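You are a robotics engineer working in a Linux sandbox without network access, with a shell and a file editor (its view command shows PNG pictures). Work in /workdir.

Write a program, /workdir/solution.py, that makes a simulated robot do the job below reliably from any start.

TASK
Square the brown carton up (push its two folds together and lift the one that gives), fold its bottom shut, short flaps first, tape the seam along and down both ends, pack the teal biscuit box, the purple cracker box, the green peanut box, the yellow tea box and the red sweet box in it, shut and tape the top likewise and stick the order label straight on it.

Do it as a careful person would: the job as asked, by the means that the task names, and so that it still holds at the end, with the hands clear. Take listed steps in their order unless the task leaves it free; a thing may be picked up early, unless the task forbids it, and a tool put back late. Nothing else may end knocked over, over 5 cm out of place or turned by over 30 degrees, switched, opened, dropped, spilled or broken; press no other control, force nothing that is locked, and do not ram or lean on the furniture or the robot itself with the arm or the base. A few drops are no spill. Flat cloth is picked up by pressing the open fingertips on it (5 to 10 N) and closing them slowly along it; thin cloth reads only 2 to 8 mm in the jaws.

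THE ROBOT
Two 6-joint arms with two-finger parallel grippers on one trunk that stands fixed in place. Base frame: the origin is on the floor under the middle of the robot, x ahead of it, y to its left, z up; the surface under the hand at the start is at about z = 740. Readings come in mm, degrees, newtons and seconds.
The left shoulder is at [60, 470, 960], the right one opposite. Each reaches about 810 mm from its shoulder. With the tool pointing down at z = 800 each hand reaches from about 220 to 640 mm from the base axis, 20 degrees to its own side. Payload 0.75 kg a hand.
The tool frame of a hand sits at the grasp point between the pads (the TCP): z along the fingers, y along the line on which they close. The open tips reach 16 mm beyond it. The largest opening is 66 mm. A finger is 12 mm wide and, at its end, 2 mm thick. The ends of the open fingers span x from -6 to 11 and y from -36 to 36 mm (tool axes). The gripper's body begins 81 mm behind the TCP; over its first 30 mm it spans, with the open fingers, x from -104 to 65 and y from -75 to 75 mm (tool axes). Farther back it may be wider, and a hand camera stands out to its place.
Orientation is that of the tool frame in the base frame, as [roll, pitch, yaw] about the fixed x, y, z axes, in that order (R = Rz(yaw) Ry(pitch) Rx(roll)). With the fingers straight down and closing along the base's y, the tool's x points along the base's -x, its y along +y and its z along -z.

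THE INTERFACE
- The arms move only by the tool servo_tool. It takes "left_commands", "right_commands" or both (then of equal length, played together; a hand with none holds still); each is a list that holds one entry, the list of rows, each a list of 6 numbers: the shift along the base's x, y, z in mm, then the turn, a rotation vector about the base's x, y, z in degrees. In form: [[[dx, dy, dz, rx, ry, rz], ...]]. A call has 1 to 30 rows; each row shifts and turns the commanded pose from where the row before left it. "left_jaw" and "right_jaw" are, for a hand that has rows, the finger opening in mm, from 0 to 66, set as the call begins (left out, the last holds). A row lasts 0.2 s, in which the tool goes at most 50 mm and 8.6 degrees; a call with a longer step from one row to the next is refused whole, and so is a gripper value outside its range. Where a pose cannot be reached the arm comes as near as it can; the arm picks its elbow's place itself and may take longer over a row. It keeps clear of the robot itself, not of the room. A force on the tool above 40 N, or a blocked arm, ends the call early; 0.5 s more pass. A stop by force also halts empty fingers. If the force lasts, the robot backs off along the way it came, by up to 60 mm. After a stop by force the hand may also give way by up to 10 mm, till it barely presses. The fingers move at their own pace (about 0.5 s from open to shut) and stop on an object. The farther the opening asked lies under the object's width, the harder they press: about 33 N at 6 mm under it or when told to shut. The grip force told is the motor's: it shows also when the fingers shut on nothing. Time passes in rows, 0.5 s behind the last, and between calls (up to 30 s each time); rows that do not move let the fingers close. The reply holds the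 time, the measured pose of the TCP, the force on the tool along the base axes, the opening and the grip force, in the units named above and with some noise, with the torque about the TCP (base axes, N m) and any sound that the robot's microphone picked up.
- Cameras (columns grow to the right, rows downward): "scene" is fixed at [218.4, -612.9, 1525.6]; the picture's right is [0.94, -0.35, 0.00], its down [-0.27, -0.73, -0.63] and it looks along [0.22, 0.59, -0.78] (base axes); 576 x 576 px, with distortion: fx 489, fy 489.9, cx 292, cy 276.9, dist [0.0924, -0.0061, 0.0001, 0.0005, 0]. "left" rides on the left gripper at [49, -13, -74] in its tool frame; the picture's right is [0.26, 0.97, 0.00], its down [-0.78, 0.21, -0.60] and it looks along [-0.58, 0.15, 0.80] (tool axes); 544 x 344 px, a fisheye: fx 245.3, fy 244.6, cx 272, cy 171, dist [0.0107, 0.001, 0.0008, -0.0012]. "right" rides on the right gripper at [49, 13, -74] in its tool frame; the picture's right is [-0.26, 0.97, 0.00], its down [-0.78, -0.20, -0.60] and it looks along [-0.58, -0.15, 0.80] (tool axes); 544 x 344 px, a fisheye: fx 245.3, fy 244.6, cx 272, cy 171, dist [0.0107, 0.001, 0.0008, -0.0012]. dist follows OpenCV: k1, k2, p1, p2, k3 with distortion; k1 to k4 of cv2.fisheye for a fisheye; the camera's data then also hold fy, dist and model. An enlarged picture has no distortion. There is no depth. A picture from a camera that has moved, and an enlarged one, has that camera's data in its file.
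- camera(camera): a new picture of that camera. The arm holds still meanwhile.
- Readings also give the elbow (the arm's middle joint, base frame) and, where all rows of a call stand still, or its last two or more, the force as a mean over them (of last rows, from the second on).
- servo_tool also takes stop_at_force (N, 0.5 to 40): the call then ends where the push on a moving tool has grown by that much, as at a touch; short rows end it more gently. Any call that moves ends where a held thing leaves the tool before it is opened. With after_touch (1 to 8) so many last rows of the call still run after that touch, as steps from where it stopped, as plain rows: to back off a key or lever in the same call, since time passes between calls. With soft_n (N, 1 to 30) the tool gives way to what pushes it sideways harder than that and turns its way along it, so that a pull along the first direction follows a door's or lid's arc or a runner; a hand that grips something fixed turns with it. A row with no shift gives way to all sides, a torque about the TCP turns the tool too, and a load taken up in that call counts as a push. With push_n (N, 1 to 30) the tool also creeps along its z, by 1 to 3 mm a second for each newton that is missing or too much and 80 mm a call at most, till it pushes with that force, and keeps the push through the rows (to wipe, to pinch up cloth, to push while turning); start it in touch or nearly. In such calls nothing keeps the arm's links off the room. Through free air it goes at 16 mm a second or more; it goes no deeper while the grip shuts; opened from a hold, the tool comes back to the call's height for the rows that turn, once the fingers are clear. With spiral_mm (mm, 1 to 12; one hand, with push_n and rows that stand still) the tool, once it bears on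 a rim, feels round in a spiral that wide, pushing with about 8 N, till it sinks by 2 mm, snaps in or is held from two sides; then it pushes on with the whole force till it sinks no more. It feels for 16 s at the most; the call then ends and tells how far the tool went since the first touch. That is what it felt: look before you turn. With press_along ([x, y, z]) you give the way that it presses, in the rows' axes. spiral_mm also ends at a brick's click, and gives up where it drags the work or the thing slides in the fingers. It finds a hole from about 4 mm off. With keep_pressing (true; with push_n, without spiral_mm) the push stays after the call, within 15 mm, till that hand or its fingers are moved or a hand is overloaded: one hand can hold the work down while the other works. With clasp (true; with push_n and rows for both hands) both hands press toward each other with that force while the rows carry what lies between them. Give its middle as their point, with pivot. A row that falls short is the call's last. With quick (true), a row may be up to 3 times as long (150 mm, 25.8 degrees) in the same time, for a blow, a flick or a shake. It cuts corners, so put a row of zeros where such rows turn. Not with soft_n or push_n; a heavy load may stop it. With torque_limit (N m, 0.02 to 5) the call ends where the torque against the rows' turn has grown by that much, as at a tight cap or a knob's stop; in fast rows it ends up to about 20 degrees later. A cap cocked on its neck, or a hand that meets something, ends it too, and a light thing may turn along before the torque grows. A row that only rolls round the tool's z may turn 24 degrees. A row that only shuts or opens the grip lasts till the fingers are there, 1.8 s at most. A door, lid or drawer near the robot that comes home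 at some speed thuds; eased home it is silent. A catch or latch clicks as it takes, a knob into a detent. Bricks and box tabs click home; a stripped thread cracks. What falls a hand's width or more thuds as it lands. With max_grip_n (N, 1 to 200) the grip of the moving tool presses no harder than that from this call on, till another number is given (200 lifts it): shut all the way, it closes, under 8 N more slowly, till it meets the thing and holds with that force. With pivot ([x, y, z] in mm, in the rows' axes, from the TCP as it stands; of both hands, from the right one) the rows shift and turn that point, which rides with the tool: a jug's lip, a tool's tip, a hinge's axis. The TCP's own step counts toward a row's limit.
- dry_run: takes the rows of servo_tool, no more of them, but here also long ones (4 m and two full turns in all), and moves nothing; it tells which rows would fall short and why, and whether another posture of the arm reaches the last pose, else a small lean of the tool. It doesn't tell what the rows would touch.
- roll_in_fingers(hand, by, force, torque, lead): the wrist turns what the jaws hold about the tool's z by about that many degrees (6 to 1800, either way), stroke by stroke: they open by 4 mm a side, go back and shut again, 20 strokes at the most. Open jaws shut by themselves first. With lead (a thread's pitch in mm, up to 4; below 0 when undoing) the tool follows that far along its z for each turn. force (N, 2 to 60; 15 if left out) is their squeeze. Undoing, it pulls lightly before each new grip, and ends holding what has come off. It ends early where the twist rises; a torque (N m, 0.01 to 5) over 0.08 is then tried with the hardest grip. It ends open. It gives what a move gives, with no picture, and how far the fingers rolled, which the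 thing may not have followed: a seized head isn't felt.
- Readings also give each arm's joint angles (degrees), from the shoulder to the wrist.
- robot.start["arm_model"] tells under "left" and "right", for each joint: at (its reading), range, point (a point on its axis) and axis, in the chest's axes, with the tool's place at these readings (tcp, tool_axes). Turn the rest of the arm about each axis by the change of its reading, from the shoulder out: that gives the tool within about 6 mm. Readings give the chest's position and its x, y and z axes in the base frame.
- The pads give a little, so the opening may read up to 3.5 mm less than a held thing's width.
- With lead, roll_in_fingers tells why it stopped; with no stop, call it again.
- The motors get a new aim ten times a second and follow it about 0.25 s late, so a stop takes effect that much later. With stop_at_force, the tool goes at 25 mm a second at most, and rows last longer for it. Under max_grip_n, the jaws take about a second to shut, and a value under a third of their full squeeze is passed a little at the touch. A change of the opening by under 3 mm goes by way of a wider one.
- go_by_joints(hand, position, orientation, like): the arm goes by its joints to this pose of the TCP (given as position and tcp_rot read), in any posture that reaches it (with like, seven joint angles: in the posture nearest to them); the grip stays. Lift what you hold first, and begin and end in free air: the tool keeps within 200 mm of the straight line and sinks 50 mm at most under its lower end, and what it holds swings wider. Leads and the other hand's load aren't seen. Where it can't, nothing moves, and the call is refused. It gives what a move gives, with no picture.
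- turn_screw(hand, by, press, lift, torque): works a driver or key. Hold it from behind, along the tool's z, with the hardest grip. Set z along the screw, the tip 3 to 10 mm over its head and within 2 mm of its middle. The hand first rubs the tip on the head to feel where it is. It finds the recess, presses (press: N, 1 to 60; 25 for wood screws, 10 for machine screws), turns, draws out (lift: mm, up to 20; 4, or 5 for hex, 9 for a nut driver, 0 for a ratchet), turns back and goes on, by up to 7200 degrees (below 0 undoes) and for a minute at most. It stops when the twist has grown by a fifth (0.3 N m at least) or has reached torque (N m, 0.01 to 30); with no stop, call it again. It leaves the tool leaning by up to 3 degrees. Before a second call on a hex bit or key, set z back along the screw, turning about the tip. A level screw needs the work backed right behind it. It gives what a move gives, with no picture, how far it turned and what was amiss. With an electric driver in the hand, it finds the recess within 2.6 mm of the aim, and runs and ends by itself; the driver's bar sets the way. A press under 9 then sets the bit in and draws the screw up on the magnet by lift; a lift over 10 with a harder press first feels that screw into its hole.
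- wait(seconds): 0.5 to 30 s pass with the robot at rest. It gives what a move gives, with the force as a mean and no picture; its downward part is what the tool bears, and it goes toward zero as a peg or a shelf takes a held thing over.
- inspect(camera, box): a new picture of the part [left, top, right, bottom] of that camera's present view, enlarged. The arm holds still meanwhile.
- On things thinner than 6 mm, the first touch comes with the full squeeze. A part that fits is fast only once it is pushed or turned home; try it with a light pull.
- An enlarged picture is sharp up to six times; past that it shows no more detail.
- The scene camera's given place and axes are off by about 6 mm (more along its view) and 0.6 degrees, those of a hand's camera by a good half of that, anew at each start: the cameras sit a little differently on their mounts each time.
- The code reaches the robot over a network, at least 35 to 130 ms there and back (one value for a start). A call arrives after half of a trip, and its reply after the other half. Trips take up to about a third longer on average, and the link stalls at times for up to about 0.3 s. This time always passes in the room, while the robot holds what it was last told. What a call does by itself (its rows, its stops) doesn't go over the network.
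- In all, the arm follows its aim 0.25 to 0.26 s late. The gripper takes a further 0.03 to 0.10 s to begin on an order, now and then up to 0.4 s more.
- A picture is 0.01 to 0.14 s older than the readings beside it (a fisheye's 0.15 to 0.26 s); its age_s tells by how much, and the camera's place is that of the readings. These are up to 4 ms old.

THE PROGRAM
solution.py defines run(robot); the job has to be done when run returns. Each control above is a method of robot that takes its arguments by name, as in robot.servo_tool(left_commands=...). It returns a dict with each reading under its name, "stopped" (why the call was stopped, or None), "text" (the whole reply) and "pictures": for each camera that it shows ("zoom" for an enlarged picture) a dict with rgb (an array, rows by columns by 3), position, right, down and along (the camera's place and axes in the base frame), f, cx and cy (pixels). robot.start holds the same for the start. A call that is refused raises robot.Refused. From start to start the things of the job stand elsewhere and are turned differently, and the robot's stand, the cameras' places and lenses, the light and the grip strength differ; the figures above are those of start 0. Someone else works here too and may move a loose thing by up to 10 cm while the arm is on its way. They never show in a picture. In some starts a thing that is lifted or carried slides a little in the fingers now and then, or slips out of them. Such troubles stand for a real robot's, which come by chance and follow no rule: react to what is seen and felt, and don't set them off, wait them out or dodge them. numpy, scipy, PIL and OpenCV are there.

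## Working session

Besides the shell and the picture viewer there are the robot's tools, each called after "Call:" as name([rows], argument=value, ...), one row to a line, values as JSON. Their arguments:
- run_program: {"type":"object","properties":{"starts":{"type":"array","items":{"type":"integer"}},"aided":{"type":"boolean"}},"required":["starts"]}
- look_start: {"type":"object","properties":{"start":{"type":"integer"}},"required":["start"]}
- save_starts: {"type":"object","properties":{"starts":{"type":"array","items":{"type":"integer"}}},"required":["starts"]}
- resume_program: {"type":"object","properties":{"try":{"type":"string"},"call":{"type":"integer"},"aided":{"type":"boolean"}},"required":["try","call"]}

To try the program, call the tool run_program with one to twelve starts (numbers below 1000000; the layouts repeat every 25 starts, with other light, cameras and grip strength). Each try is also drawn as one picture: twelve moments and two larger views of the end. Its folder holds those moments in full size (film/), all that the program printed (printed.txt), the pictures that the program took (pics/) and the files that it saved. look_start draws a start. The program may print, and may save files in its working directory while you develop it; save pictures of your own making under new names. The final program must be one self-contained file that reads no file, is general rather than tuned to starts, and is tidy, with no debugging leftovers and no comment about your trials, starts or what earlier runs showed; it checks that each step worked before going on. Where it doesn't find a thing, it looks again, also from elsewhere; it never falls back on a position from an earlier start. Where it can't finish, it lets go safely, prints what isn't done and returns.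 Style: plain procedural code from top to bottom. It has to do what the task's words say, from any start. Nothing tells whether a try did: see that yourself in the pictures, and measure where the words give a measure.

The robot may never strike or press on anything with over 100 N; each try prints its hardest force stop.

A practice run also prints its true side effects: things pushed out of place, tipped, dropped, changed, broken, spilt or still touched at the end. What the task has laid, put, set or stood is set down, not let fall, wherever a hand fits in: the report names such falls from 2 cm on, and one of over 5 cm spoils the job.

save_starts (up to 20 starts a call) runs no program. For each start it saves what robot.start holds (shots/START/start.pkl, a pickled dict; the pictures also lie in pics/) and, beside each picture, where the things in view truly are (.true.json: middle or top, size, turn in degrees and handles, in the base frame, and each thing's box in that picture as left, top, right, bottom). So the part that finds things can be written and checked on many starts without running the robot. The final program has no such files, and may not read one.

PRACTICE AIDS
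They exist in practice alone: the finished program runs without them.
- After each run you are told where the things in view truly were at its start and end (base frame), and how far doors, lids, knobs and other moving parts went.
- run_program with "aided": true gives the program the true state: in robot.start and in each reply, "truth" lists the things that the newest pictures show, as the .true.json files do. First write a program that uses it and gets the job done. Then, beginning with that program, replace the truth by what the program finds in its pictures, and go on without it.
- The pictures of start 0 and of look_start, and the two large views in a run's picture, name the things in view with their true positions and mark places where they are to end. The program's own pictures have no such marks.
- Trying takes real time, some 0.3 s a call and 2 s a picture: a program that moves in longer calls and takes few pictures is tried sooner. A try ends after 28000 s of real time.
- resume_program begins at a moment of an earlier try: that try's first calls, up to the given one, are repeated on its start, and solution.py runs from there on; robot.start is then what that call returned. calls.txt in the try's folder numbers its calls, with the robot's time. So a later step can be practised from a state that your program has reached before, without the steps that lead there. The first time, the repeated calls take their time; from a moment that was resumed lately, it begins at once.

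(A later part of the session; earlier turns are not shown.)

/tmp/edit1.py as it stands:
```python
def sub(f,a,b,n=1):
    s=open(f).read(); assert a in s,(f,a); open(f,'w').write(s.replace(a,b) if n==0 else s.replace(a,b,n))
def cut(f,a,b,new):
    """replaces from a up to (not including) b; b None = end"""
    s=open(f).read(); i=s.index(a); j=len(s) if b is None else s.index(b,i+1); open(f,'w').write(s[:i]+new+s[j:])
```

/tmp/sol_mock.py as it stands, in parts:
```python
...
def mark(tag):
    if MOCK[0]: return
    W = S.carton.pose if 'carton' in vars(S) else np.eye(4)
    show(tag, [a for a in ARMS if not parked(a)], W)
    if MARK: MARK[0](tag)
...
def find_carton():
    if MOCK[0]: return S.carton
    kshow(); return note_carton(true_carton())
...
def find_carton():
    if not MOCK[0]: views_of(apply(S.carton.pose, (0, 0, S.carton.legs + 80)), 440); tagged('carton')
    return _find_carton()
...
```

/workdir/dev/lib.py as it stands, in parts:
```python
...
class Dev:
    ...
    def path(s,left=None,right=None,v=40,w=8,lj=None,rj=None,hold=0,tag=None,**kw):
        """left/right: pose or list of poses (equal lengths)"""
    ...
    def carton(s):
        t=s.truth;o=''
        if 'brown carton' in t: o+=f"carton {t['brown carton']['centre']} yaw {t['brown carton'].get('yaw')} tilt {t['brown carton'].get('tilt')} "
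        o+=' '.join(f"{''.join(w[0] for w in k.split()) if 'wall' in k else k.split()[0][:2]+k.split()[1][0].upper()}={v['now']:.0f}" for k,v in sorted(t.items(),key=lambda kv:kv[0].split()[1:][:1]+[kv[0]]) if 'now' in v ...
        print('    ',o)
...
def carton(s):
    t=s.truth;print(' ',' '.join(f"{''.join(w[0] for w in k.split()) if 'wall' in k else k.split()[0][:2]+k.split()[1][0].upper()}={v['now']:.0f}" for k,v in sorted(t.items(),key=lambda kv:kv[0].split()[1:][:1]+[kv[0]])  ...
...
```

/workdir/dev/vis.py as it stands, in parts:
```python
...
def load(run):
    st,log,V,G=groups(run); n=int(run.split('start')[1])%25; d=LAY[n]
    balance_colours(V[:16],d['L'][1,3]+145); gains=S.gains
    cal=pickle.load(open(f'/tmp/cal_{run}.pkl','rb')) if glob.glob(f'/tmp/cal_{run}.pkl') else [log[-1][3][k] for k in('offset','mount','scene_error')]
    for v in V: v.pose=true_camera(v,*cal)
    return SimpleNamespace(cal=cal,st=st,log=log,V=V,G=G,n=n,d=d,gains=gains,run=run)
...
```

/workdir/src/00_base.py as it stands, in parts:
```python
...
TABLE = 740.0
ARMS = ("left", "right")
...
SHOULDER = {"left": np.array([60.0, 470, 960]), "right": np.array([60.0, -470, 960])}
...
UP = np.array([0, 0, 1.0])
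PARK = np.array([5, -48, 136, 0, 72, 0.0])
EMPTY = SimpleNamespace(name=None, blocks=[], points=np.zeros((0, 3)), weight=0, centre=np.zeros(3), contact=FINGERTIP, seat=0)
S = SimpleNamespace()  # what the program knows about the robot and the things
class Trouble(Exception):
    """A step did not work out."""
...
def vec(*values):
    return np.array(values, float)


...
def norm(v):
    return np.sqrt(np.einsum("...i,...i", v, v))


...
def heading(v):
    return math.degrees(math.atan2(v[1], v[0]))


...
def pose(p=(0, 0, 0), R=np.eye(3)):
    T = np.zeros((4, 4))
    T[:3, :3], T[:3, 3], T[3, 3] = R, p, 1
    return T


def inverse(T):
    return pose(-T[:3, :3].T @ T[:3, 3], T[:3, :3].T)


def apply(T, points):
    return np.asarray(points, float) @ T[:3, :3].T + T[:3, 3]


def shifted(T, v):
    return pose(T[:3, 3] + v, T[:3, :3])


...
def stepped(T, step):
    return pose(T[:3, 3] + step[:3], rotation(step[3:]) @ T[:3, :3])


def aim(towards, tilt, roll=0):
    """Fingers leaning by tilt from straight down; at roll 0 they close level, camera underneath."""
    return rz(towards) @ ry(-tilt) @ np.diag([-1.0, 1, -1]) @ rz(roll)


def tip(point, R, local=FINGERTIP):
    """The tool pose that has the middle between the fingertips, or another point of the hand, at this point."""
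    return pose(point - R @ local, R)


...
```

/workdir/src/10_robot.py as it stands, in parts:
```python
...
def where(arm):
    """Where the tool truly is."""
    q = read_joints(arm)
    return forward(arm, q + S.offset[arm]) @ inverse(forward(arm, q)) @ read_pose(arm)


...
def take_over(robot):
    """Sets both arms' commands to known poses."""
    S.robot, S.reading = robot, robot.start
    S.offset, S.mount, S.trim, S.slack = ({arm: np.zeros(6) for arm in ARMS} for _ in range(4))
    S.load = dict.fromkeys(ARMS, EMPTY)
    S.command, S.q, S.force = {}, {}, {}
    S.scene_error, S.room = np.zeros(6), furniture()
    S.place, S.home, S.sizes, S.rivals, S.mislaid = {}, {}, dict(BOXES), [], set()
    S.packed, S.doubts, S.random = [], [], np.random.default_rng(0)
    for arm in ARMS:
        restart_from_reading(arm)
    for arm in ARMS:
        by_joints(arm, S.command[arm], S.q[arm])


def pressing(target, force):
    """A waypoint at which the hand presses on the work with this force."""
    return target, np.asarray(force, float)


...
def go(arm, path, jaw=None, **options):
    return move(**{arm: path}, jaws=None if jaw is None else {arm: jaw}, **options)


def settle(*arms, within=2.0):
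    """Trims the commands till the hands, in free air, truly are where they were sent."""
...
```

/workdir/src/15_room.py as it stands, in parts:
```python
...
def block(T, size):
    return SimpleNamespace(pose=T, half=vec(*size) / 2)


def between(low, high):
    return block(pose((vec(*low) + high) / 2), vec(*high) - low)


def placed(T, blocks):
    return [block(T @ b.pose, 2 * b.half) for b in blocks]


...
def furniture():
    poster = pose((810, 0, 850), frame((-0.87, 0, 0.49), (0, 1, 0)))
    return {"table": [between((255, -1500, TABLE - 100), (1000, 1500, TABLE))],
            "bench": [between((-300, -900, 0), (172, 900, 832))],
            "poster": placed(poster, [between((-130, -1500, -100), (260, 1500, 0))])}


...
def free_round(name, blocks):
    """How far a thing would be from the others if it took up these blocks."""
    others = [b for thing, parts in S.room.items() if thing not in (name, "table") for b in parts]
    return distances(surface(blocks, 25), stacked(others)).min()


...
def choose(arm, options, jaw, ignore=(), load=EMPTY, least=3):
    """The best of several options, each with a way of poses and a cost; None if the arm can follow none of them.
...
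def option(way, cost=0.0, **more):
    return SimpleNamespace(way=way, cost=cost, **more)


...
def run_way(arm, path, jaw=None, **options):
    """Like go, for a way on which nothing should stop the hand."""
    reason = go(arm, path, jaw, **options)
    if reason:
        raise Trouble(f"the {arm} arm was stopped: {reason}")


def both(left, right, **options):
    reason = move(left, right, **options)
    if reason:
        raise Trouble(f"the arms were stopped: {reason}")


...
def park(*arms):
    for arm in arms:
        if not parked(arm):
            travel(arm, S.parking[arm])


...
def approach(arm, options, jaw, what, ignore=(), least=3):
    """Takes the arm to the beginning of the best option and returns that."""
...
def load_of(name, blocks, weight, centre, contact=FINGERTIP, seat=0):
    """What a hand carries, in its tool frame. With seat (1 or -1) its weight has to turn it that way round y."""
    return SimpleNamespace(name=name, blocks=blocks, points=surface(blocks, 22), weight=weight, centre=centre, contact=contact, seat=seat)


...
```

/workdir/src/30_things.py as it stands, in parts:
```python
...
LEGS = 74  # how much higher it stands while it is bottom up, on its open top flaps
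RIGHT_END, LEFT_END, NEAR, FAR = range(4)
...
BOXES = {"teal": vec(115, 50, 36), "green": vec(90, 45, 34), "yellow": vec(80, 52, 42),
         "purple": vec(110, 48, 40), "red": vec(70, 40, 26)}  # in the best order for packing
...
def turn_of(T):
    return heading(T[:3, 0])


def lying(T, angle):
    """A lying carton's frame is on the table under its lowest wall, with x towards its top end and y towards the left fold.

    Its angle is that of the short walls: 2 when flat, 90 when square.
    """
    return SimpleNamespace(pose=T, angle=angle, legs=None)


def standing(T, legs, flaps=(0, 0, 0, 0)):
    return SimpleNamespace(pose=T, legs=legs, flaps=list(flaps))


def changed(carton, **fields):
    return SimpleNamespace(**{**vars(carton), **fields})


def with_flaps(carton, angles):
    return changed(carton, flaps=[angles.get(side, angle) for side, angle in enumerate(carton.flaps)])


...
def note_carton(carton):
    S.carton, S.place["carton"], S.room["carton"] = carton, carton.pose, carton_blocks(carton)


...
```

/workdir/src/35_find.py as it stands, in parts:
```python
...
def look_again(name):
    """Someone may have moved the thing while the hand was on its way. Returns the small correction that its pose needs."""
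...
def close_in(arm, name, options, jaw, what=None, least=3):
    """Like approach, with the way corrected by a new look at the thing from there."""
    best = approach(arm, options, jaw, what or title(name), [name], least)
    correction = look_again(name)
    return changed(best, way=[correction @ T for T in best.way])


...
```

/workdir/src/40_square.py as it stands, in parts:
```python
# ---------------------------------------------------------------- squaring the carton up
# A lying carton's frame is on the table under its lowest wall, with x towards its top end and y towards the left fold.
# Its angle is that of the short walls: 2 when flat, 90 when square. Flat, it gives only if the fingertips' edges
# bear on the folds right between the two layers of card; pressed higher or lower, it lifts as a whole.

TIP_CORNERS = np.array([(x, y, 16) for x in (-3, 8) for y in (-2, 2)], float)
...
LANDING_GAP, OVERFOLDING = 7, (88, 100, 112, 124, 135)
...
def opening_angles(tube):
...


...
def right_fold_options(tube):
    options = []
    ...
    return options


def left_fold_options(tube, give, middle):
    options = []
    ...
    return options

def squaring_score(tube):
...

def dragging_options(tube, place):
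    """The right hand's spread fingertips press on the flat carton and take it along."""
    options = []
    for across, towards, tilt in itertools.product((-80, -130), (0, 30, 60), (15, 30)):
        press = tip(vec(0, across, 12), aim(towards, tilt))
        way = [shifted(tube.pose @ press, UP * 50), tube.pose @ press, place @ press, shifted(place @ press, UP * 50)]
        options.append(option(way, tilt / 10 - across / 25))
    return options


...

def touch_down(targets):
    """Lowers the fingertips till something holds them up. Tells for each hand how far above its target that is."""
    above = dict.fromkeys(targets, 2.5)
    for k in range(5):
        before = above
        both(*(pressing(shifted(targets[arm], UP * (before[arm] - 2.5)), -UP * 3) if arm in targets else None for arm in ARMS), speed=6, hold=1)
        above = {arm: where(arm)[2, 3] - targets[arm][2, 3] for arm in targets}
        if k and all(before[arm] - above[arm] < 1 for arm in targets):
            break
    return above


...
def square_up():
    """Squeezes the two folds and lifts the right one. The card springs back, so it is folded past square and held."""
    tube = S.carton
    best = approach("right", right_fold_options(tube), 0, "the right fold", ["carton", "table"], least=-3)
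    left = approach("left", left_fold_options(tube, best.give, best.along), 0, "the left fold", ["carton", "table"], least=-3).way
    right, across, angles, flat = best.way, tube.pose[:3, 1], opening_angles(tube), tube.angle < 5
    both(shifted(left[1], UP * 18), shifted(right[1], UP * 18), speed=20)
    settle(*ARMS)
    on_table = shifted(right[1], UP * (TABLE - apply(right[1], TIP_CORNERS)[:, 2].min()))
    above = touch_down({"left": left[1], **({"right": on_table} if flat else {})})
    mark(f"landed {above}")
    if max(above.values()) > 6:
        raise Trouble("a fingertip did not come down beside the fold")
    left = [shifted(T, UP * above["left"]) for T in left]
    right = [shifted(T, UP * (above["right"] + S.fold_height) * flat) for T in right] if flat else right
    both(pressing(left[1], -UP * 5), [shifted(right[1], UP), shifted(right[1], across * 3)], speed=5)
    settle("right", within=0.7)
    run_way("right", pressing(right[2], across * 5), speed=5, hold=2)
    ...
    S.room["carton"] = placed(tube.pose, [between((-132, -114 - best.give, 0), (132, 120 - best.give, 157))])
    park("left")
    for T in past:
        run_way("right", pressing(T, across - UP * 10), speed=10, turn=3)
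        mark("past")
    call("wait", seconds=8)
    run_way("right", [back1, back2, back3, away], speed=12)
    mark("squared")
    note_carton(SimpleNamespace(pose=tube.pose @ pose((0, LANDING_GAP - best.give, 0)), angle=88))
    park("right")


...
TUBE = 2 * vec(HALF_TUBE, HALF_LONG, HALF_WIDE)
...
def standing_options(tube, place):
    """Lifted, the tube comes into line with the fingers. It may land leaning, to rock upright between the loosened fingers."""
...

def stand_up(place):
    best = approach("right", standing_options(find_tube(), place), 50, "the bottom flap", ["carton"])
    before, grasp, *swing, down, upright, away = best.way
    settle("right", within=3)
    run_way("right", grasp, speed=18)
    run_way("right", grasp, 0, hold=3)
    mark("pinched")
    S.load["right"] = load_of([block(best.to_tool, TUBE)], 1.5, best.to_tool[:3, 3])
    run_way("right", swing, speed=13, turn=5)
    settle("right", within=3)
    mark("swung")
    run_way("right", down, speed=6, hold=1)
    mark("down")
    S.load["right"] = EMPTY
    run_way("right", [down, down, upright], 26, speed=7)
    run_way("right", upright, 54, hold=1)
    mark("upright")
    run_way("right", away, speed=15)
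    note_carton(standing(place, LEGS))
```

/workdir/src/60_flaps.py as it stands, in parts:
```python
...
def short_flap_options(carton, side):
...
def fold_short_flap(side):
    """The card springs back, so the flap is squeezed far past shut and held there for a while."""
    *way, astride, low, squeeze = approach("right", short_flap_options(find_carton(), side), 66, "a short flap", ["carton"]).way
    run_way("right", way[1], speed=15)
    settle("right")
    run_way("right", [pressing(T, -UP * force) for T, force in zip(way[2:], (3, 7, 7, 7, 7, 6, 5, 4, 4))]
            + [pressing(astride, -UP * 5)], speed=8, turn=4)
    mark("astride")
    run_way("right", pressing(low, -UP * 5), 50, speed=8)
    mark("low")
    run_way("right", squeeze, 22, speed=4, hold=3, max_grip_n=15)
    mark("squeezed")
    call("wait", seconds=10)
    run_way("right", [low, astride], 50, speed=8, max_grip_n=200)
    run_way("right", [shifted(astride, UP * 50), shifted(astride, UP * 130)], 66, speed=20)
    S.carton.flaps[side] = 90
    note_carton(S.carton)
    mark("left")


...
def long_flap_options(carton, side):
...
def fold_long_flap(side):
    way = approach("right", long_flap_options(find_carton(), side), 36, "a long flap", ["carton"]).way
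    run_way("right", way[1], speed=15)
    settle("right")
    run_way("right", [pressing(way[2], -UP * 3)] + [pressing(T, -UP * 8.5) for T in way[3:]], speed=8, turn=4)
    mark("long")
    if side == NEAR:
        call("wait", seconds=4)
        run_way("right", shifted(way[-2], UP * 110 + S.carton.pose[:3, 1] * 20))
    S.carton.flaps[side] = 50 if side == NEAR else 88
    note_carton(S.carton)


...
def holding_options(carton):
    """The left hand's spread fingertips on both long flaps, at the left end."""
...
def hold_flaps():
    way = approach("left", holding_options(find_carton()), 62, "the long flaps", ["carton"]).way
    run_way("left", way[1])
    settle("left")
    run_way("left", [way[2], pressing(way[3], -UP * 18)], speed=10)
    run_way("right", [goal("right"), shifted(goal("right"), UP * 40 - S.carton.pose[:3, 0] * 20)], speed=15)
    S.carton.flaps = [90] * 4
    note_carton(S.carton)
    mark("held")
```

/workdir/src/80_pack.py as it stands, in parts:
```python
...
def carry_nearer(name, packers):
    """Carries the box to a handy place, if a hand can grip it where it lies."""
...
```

```bash
cd /workdir && python3 - <<'E'
exec(open('/tmp/edit1.py').read())
sub('src/10_robot.py',"    S.scene_error, S.room = np.zeros(6), furniture()\n","    S.scene_error, S.room, S.parking = np.zeros(6), furniture(), dict.fromkeys(ARMS, PARK)\n")
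sub('src/10_robot.py',"S.packed, S.doubts, S.random = [], [], np.random.default_rng(0)","S.packed, S.doubts, S.random, S.fold_height = [], [], np.random.default_rng(0), 1.2")
f='src/40_square.py'
sub(f,'''# A lying carton's frame is on the table under its lowest wall, with x towards its top end and y towards the left fold.
# Its angle is that of the short walls: 2 when flat, 90 when square. Flat, it gives only if the fingertips' edges
# bear on the folds right between the two layers of card; pressed higher or lower, it lifts as a whole.
''','''# The flat carton gives only if the fingertips' edges bear on the folds right between the two layers of card;
# pressed higher or lower, it lifts as a whole.
''')
cut(f,'def dragging_options','def touch_down','''def dragging_options(arm, tube, place):
    """A hand's fingertips press on the flat carton, near the fold on its side, and take it along."""
    options, spots = [], (88, 50, 10) if arm == "left" else (-200, -160, -120)
    for (k, across), along, swing, tilt in itertools.product(enumerate(spots), (0, -36, 36), (0, -25, 25), (16, 30, 44)):
        point = apply(tube.pose, (along, across, 9))
        press = tip(point, aim(heading(point - SHOULDER[arm]) + swing, tilt))
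        end = place @ inverse(tube.pose) @ press
        options.append(option([shifted(press, UP * 45), press, end, shifted(end, UP * 45)], 5 * k + (abs(along) + abs(swing) + tilt) / 15))
    return options


def can_drag(tube, place):
    return all(choose(arm, dragging_options(arm, tube, place), 0, ["carton", *ARMS]) for arm in ARMS)


def squaring_place(tube):
    """The flat carton where it lies or, if the hands hardly get at its folds there, at a better place nearby, if any."""
    best, best_score, places = tube, squaring_score(tube), []
    turns = [turn for turn in range(-24, 25, 8) if abs(turn) < 10 or abs(turn_of(tube.pose) + turn) < 10]
    for x, y, turn in itertools.product((20, 0, -35, -70), (0, -15, 15, -30, 30, -45, 55), turns) if best_score < 6 else ():
        step = vec(x, y, 0, 0, 0, turn)
        swept = [placed(stepped(tube.pose, step * t), [between((-132, -260, 0), (132, 110, 12))])[0] for t in (0.5, 1)]
        moved = changed(tube, pose=stepped(tube.pose, step))
        if free_round("carton", swept) > 9 and apply(moved.pose, (0, -75, 0))[0] > 335:
            places.append((3 + norm(step[:3]) / 20 + abs(turn) / 8, moved))
    for cost, moved in sorted(places, key=lambda entry: entry[0]):
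        if best_score < 12 - cost and (score := min(squaring_score(moved), 14) - cost) > best_score and can_drag(tube, moved.pose):
            best, best_score = moved, score
    return best if best_score > -math.inf else None


def clear_left_fold():
    """Carries the box that lies nearest to the left fold elsewhere."""
    name = min(BOXES, key=lambda name: norm(S.place[name][:3, 3] - apply(S.carton.pose, (0, 130, 0))))
    S.room["kept free"] = placed(S.carton.pose, [between((-132, -260, -8), (132, 160, 0))])
    try:
        if not carry_nearer(name, ARMS):
            raise Trouble("the hands cannot get at the carton's folds")
    finally:
        del S.room["kept free"]


def drag_tube(place):
    """The soft arms trail behind, so they are led on till the fingertips have gone all the way."""
    ways = [approach(arm, dragging_options(arm, S.carton, place), 0, "the flat carton", ["carton"]).way for arm in ARMS]
    _, starts, ends, aways = look_again("carton") @ np.array(ways).swapaxes(0, 1)

    def hands_at(poses, leads=(0, 0), force=7):
        both(*(pressing(shifted(T, lead), -UP * force) for T, lead in zip(poses, leads)), speed=9, turn=3, hold=1)
        return np.array([(T - where(arm))[:3, 3] * (1, 1, 0) for arm, T in zip(ARMS, poses)])

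    both(*(shifted(T, UP * 12) for T in starts), speed=20)
    settle(*ARMS)
    at_rest, leads = hands_at(starts), np.zeros((2, 3))
    mark("pressed")
    for _ in range(4):
        lags = hands_at(ends, leads) - at_rest
        mark("dragged")
        if norm(lags).max() < 3:
            break
        leads = np.clip(leads + lags, -25, 25)
    hands_at(ends, -lags)
    both(*([shifted(T, -lag - UP * 45), shifted(T, -lag)] for T, lag in zip(aways, lags)), speed=15)
    note_carton(changed(S.carton, pose=place))


''')
sub(f,'''    right, across, angles, flat = best.way, tube.pose[:3, 1], opening_angles(tube), tube.angle < 5
''','''    left, right = (list(correction @ way) for correction in [look_again("carton")] for way in (left, best.way))
    tube, S.rivals = S.carton, [changed(S.carton, angle=angle) for angle in (2, 25, 50, 70, 88)]
    across, angles, flat = tube.pose[:3, 1], opening_angles(tube), tube.angle < 5
''')
sub(f,'''    left, right = (list(correction @ way) for correction in [look_again("carton")] for way in (left, best.way))
''','''    correction = look_again("carton")
    left, right = correction @ left, correction @ best.way
''')
sub(f,'''    tube = S.carton
    best = approach("right", right_fold_options(tube), 0, "the right fold", ["carton", "table"], least=-3)
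    left = approach("left", left_fold_options(tube, best.give''','''    best = approach("right", right_fold_options(S.carton), 0, "the right fold", ["carton", "table"], least=-3)
    left = approach("left", left_fold_options(S.carton, best.give''')
sub(f,'''    on_table = shifted(right[1], UP * (TABLE - apply(right[1], TIP_CORNERS)[:, 2].min()))
    above = touch_down({"left": left[1], **({"right": on_table} if flat else {})})''','''    lowest = shifted(right[1], UP * (TABLE - apply(right[1], TIP_CORNERS)[:, 2].min()))
    above = touch_down({"left": left[1], **({"right": lowest} if flat else {})})''')
sub(f,'''    note_carton(SimpleNamespace(pose=tube.pose @ pose((0, LANDING_GAP - best.give, 0)), angle=88))
    park("right")
''','''    note_carton(lying(tube.pose @ pose((0, LANDING_GAP - best.give, 0)), 88))
''')
cut(f,'def stand_up',None,'''def stand_up(place):
    best = close_in("right", "carton", standing_options(S.carton, place), 50, "the bottom flap")
    _, grasp, *swing, down, upright, away = best.way
    S.rivals = [S.carton, changed(S.carton, angle=50), standing(place, LEGS)]
    settle("right", within=3)
    run_way("right", grasp, speed=18)
    run_way("right", grasp, 0, hold=3)
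    mark("pinched")
    S.load["right"] = load_of("carton", [block(best.to_tool, TUBE)], 1.5, best.to_tool[:3, 3])
    run_way("right", swing, speed=13, turn=5)
    settle("right", within=3)
    mark("swung")
    run_way("right", down, speed=6, hold=1)
    mark("down")
    S.load["right"] = EMPTY
    run_way("right", [down, down, upright], 26, speed=7)
    run_way("right", upright, 54, hold=1)
    mark("upright")
    run_way("right", away, speed=15)
    note_carton(S.rivals.pop())
''')
f='src/60_flaps.py'
sub(f,'''approach("right", short_flap_options(find_carton(), side), 66, "a short flap", ["carton"]).way
''','''close_in("right", "carton", short_flap_options(S.carton, side), 66, "a short flap").way
    S.rivals = [with_flaps(S.carton, {side: angle}) for angle in (0, 45, 90)]
''')
sub(f,'''    run_way("right", squeeze, 22, speed=4, hold=3, max_grip_n=15)
''','''    run_regardless("right", squeeze, 22, speed=4, hold=3, max_grip_n=15)
''')
sub(f,'''    S.carton.flaps[side] = 90
    note_carton(S.carton)
''','''    note_carton(S.rivals.pop())
''')
sub(f,'''approach("right", long_flap_options(find_carton(), side), 36, "a long flap", ["carton"]).way
''','''close_in("right", "carton", long_flap_options(S.carton, side), 36, "a long flap").way
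    S.rivals = [with_flaps(S.carton, {NEAR: near, FAR: far}) for near, far in ((0, 0), (50, 0), (50, 50))]
''')
sub(f,'''    S.carton.flaps[side] = 50 if side == NEAR else 88
    note_carton(S.carton)
''','''    note_carton(with_flaps(S.carton, {NEAR: 50} if side == NEAR else {NEAR: 82, FAR: 82}))
''')
sub(f,'''    way = approach("left", holding_options(find_carton()), 62, "the long flaps", ["carton"]).way
''','''    way = close_in("left", "carton", holding_options(S.carton), 62, "the long flaps").way
''')
sub(f,'''    S.carton.flaps = [90] * 4
    note_carton(S.carton)
''','''    note_carton(changed(S.carton, flaps=[90] * 4))
''')
sub('src/15_room.py','''def both(left, right''','''def run_regardless(arm, path, jaw=None, **options):
    """Like run_way, where it does no harm if the work slips out of the fingers on the way."""
    if go(arm, path, jaw, **options):
        run_way(arm, path[-1] if isinstance(path, list) else path, jaw, **options)


def both(left, right''')
E
grep -n "fetch_gun\|gun gripped\|gun lifted\|tool in gun\|STOP\|hop\|first\|second\|last end\|cut\|touch\|steady" runs/078_start{2,15,24,11}/marks.txt | cut -c1-230 | head -90
```

```text
runs/078_start2/marks.txt:83:== fetch_gun [] call 150 t 249.6
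runs/078_start2/marks.txt:84:[158] gun gripped |L [ 82  -1 192] e[-2 -1  3] r1 F[ 4 -5 26] w62 |R [-176  190   12] e[-2  0 -1] r0 F[2 4 4] w22
runs/078_start2/marks.txt:85:[160] gun lifted |L [ 82  -1 192] e[-2 -1  3] r1 F[ 3 -2 26] w62 |R [-176  190  141] e[-2 -1  2] r0 F[-2 -2 -8] w22
runs/078_start2/marks.txt:87:  tool in gun [-47.1 -20.8  -6.5] beta 51 {'yaw': 2.0, 'tilt': 18}
runs/078_start2/marks.txt:90:  tool in gun [-49.9 -12.4  -5. ] beta 51 {'yaw': 143.0, 'tilt': 91}
runs/078_start2/marks.txt:91:[173] touch |L [ 81   3 192] e[-2 -1  3] r1 F[ 1 -1 27] w62 |R [-166  -17  314] e[16 -4  1] r2 F[-10  -6  -6] w23 >>heard: rip
runs/078_start2/marks.txt:92:[174] first end |L [ 82   4 193] e[-2  0  4] r1 F[ 1  0 28] w62 |R [-161  -19  357] e[21 -6  4] r3 F[  3  13 -11] w23 >>heard: rip
runs/078_start2/marks.txt:93:  tool in gun [-51.5 -13.   -6.1] beta 51 {'yaw': -36.0, 'tilt': 90}
runs/078_start2/marks.txt:94:[182] first half |L [ 82   3 192] e[-2 -1  3] r0 F[ 0  0 26] w62 |R [-87 -13 380] e[-4  1  0] r1 F[ -5 -11   7] w22 >>heard: rip, rip
runs/078_start2/marks.txt:95:[185] steady |L [ 60 -63 194] e[ 0 -1  5] r1 F[ 9 -3 29] w0 |R [-86 -12 380] e[-3  2  0] r1 F[-3 -8  3] w22
runs/078_start2/marks.txt:96:[186] second half |L [ 60 -63 194] e[ 0 -1  5] r1 F[ 7 -2 29] w0 |R [ 63 -14 380] e[-2  0  0] r1 F[ -1 -11   5] w22 >>heard: rip, rip, rip
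runs/078_start2/marks.txt:97:  tool in gun [-48.3 -14.9  -8.7] beta 51 {'yaw': -31.0, 'tilt': 91}
runs/078_start2/marks.txt:98:[194] touch |L [ 59 -63 194] e[-1 -1  5] r1 F[ 3 -1 28] w0 |R [241 -22 304] e[-17  -5   1] r3 F[ 19 -15  -5] w24 >>heard: rip
runs/078_start2/marks.txt:99:[195] last end |L [ 59 -63 194] e[-1 -1  5] r1 F[ 2 -2 29] w0 |R [240 -23 272] e[-17  -6   4] r3 F[8 0 1] w24 >>heard: rip
runs/078_start2/marks.txt:100:[196] cut |L [ 58 -63 194] e[-2 -1  5] r1 F[ 2 -1 29] w0 |R [176 -21 317] e[-14  -4   3] r2 F[ 13 -14  -3] w24 >>heard: snap
runs/078_start15/marks.txt:82:== fetch_gun [] call 154 t 259.9
runs/078_start15/marks.txt:83:[162] gun gripped |L [ 85   3 186] e[ 1  3 -3] r0 F[ 1  0 23] w62 |R [-256  304   13] e[ 1  0 -1] r1 F[5 1 5] w23
runs/078_start15/marks.txt:84:[164] gun lifted |L [ 85   2 186] e[ 1  2 -3] r0 F[ 1  0 24] w62 |R [-258  304  138] e[-1  0 -1] r0 F[ -2   0 -13] w22
runs/078_start15/marks.txt:86:  tool in gun [-47.3 -14.2  -9. ] beta 53 {'yaw': 0.0, 'tilt': 21}
runs/078_start15/marks.txt:89:  tool in gun [-45.4 -22.2  -3.1] beta 54 {'yaw': 131.0, 'tilt': 92}
runs/078_start15/marks.txt:90:[178] touch |L [ 84   7 186] e[ 1  2 -3] r0 F[ 1  0 23] w62 |R [-166  -17  307] e[16 -7 -2] r2 F[-9 -4 -7] w22 >>heard: rip
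runs/078_start15/marks.txt:91:[179] first end |L [ 84   7 187] e[ 0  2 -2] r0 F[ 2  0 26] w62 |R [-162  -19  354] e[20 -8  5] r3 F[  7  14 -12] w22 >>heard: rip
runs/078_start15/marks.txt:92:  tool in gun [-47.7 -23.8  -3.2] beta 54 {'yaw': -25.0, 'tilt': 90}
runs/078_start15/marks.txt:93:[187] first half |L [ 84   7 187] e[ 0  2 -2] r0 F[ 1  1 25] w62 |R [-116    0  367] e[-33  10  -9] r5 F[-18 -14   4] w23
runs/078_start15/marks.txt:94:[190] steady |L [ 59 -64 189] e[-1 -2  0] r1 F[-1  0 25] w0 |R [-83 -12 366] e[  0  -2 -10] r1 F[-5 -9 -1] w22
runs/078_start15/marks.txt:95:[191] second half |L [ 59 -64 189] e[-1 -2  0] r1 F[ 0 -1 25] w0 |R [ 60 -11 379] e[-5  0  3] r0 F[ -4 -10   8] w22 >>heard: rip, snap, rip
runs/078_start15/marks.txt:96:  tool in gun [-57.7 -22.8  -0.6] beta 53 {'yaw': -33.0, 'tilt': 90}
runs/078_start15/marks.txt:97:[201] touch |L [ 59 -63 189] e[-1 -1  0] r0 F[ 1  0 25] w0 |R [220 -13 310] e[-45  -5   2] r6 F[  7 -12   0] w22 >>heard: rip
runs/078_start15/marks.txt:98:[202] last end |L [ 59 -63 189] e[-1 -1  0] r1 F[ 1 -1 24] w0 |R [219 -15 289] e[-46  -7  16] r7 F[ 3  0 12] w23 >>heard: rip
runs/078_start15/marks.txt:99:[203] cut |L [ 59 -63 189] e[-1 -1  0] r1 F[ 1  0 24] w0 |R [158 -11 348] e[-37  -2  26] r6 F[ 4 -3  8] w23 >>heard: rip
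runs/078_start24/marks.txt:99:== fetch_gun [] call 192 t 423.3
runs/078_start24/marks.txt:100:[199] gun gripped |L [ 83   4 192] e[-1  4  3] r1 F[-1  2 28] w62 |R [-226  249   13] e[ 0  0 -1] r1 F[1 0 5] w23
runs/078_start24/marks.txt:101:[201] gun lifted |L [ 83   4 192] e[-1  4  3] r1 F[ 0  2 29] w62 |R [-228  248  141] e[-2 -1  3] r0 F[-3 -4 -9] w22
runs/078_start24/marks.txt:103:  tool in gun [-49.4 -20.   -6.4] beta 50 {'yaw': 9.0, 'tilt': 29}
runs/078_start24/marks.txt:106:  tool in gun [-59.5 -11.1 -12. ] beta 48 {'yaw': 156.0, 'tilt': 89}
runs/078_start24/marks.txt:107:[214] touch |L [ 83  12 193] e[-1  5  4] r1 F[ 1  1 29] w62 |R [-166  -26  323] e[18 -5  0] r2 F[-15 -12  -1] w23 >>heard: rip
runs/078_start24/marks.txt:108:[215] first end |L [ 84  13 193] e[0 6 4] r1 F[ 1  3 31] w62 |R [-163  -26  368] e[21 -5  5] r3 F[  2  14 -10] w23 >>heard: rip
runs/078_start24/marks.txt:109:  tool in gun [-60.8 -10.7 -11.8] beta 48 {'yaw': 59.0, 'tilt': 91}
runs/078_start24/marks.txt:110:[223] first half |L [ 83  11 192] e[-1  4  3] r1 F[ 2 -3 26] w62 |R [-86 -18 389] e[-3  3 -1] r1 F[ -4 -12   7] w22 >>heard: rip
runs/078_start24/marks.txt:111:[226] steady |L [ 58 -65 193] e[-2 -3  4] r1 F[ 2  0 28] w0 |R [-85 -18 388] e[-3  3 -1] r1 F[-3 -7  4] w22
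runs/078_start24/marks.txt:112:[227] second half |L [ 58 -65 193] e[-2 -3  4] r1 F[ 1  0 29] w0 |R [ 64 -19 388] e[-2  2 -1] r0 F[ 0 -6  4] w22 >>heard: rip, rip, rip, rip
runs/078_start24/marks.txt:113:  tool in gun [-52.7 -11.6 -13.4] beta 48 {'yaw': -30.0, 'tilt': 92}
runs/078_start24/marks.txt:114:[237] touch |L [ 58 -65 193] e[-2 -3  4] r1 F[ 1  0 29] w0 |R [243 -27 301] e[-19  -5  -5] r2 F[ 17 -14  -5] w24 >>heard: rip
runs/078_start24/marks.txt:115:[238] last end |L [ 58 -65 193] e[-2 -3  4] r1 F[ 1  0 29] w0 |R [242 -28 273] e[-19  -5   2] r3 F[8 0 1] w23 >>heard: rip
runs/078_start24/marks.txt:116:[239] cut |L [ 58 -65 193] e[-2 -3  4] r1 F[-1 -1 29] w0 |R [179 -26 322] e[-15  -4   5] r2 F[ 13 -13  -1] w23 >>heard: snap
runs/078_start24/marks.txt:227:== fetch_gun [] call 527 t 964.5
runs/078_start24/marks.txt:228:[535] gun gripped |L [ 83   2 118] e[-1  2  3] r0 F[-1  1 27] w62 |R [-238  271   10] e[ 3  3 -4] r1 F[2 1 6] w24
runs/078_start24/marks.txt:229:[537] gun lifted |L [ 83   2 118] e[-1  2  3] r0 F[-1  0 28] w62 |R [-241  270  138] e[0 3 0] r0 F[ -3  -3 -10] w22
runs/078_start24/marks.txt:231:  tool in gun [-52.8 -20.8  -8.4] beta 48 {'yaw': 15.0, 'tilt': 28}
runs/078_start24/marks.txt:234:  tool in gun [-62.5 -10.4 -14.3] beta 47 {'yaw': 146.0, 'tilt': 90}
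runs/078_start24/marks.txt:235:[550] touch |L [ 84   2 119] e[-1  2  4] r0 F[-1  0 28] w62 |R [-167  -29  255] e[17 -5  3] r2 F[-10  -6  -8] w23 >>heard: rip
runs/078_start24/marks.txt:236:[551] first end |L [ 84   2 119] e[-1  2  4] r0 F[ 0  0 28] w62 |R [-166  -29  293] e[19 -5  1] r3 F[-10  -4 -10] w24 >>heard: rip
runs/078_start24/marks.txt:237:  tool in gun [-63.5 -12.2 -15.2] beta 46 {'yaw': -38.0, 'tilt': 90}
runs/078_start24/marks.txt:238:[561] first half |L [ 84   2 118] e[-1  2  3] r0 F[ 2  0 27] w62 |R [-89 -23 317] e[-6  1 -1] r1 F[ -5 -11   4] w22 >>heard: rip
runs/078_start24/marks.txt:239:[566] steady |L [ 59 -63 119] e[-1 -1  4] r1 F[ 3  1 29] w0 |R [-88 -23 317] e[-5  2 -1] r1 F[-3 -6  2] w22
runs/078_start24/marks.txt:240:[567] second half |L [ 59 -63 119] e[-1 -1  4] r1 F[ 3  0 30] w0 |R [ 62 -23 317] e[-4  2 -2] r1 F[-2  9 -2] w22 >>heard: rip, rip, rip
runs/078_start24/marks.txt:241:  tool in gun [-55.9 -11.5 -16.8] beta 45 {'yaw': -33.0, 'tilt': 89}
runs/078_start24/marks.txt:242:[574] touch |L [ 59 -62 118] e[-1  0  3] r1 F[ 2 -1 28] w0 |R [239 -33 237] e[-25  -7   4] r3 F[ 18 -15  -8] w23 >>heard: rip
runs/078_start24/marks.txt:243:[575] last end |L [ 59 -62 118] e[-1  0  3] r1 F[ 2  0 29] w0 |R [238 -34 205] e[-26  -7   6] r4 F[ 4  3 -1] w24
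runs/078_start24/marks.txt:244:[576] cut |L [ 59 -62 118] e[-1  0  3] r1 F[ 1  0 28] w0 |R [177 -30 252] e[-19  -4   5] r2 F[12 -9 -6] w24 >>heard: snap
runs/078_start11/marks.txt:61:  [93] STOP stopped in row 6 (right hand): the held thing left the tool; the commanded pose is now the measured one
```

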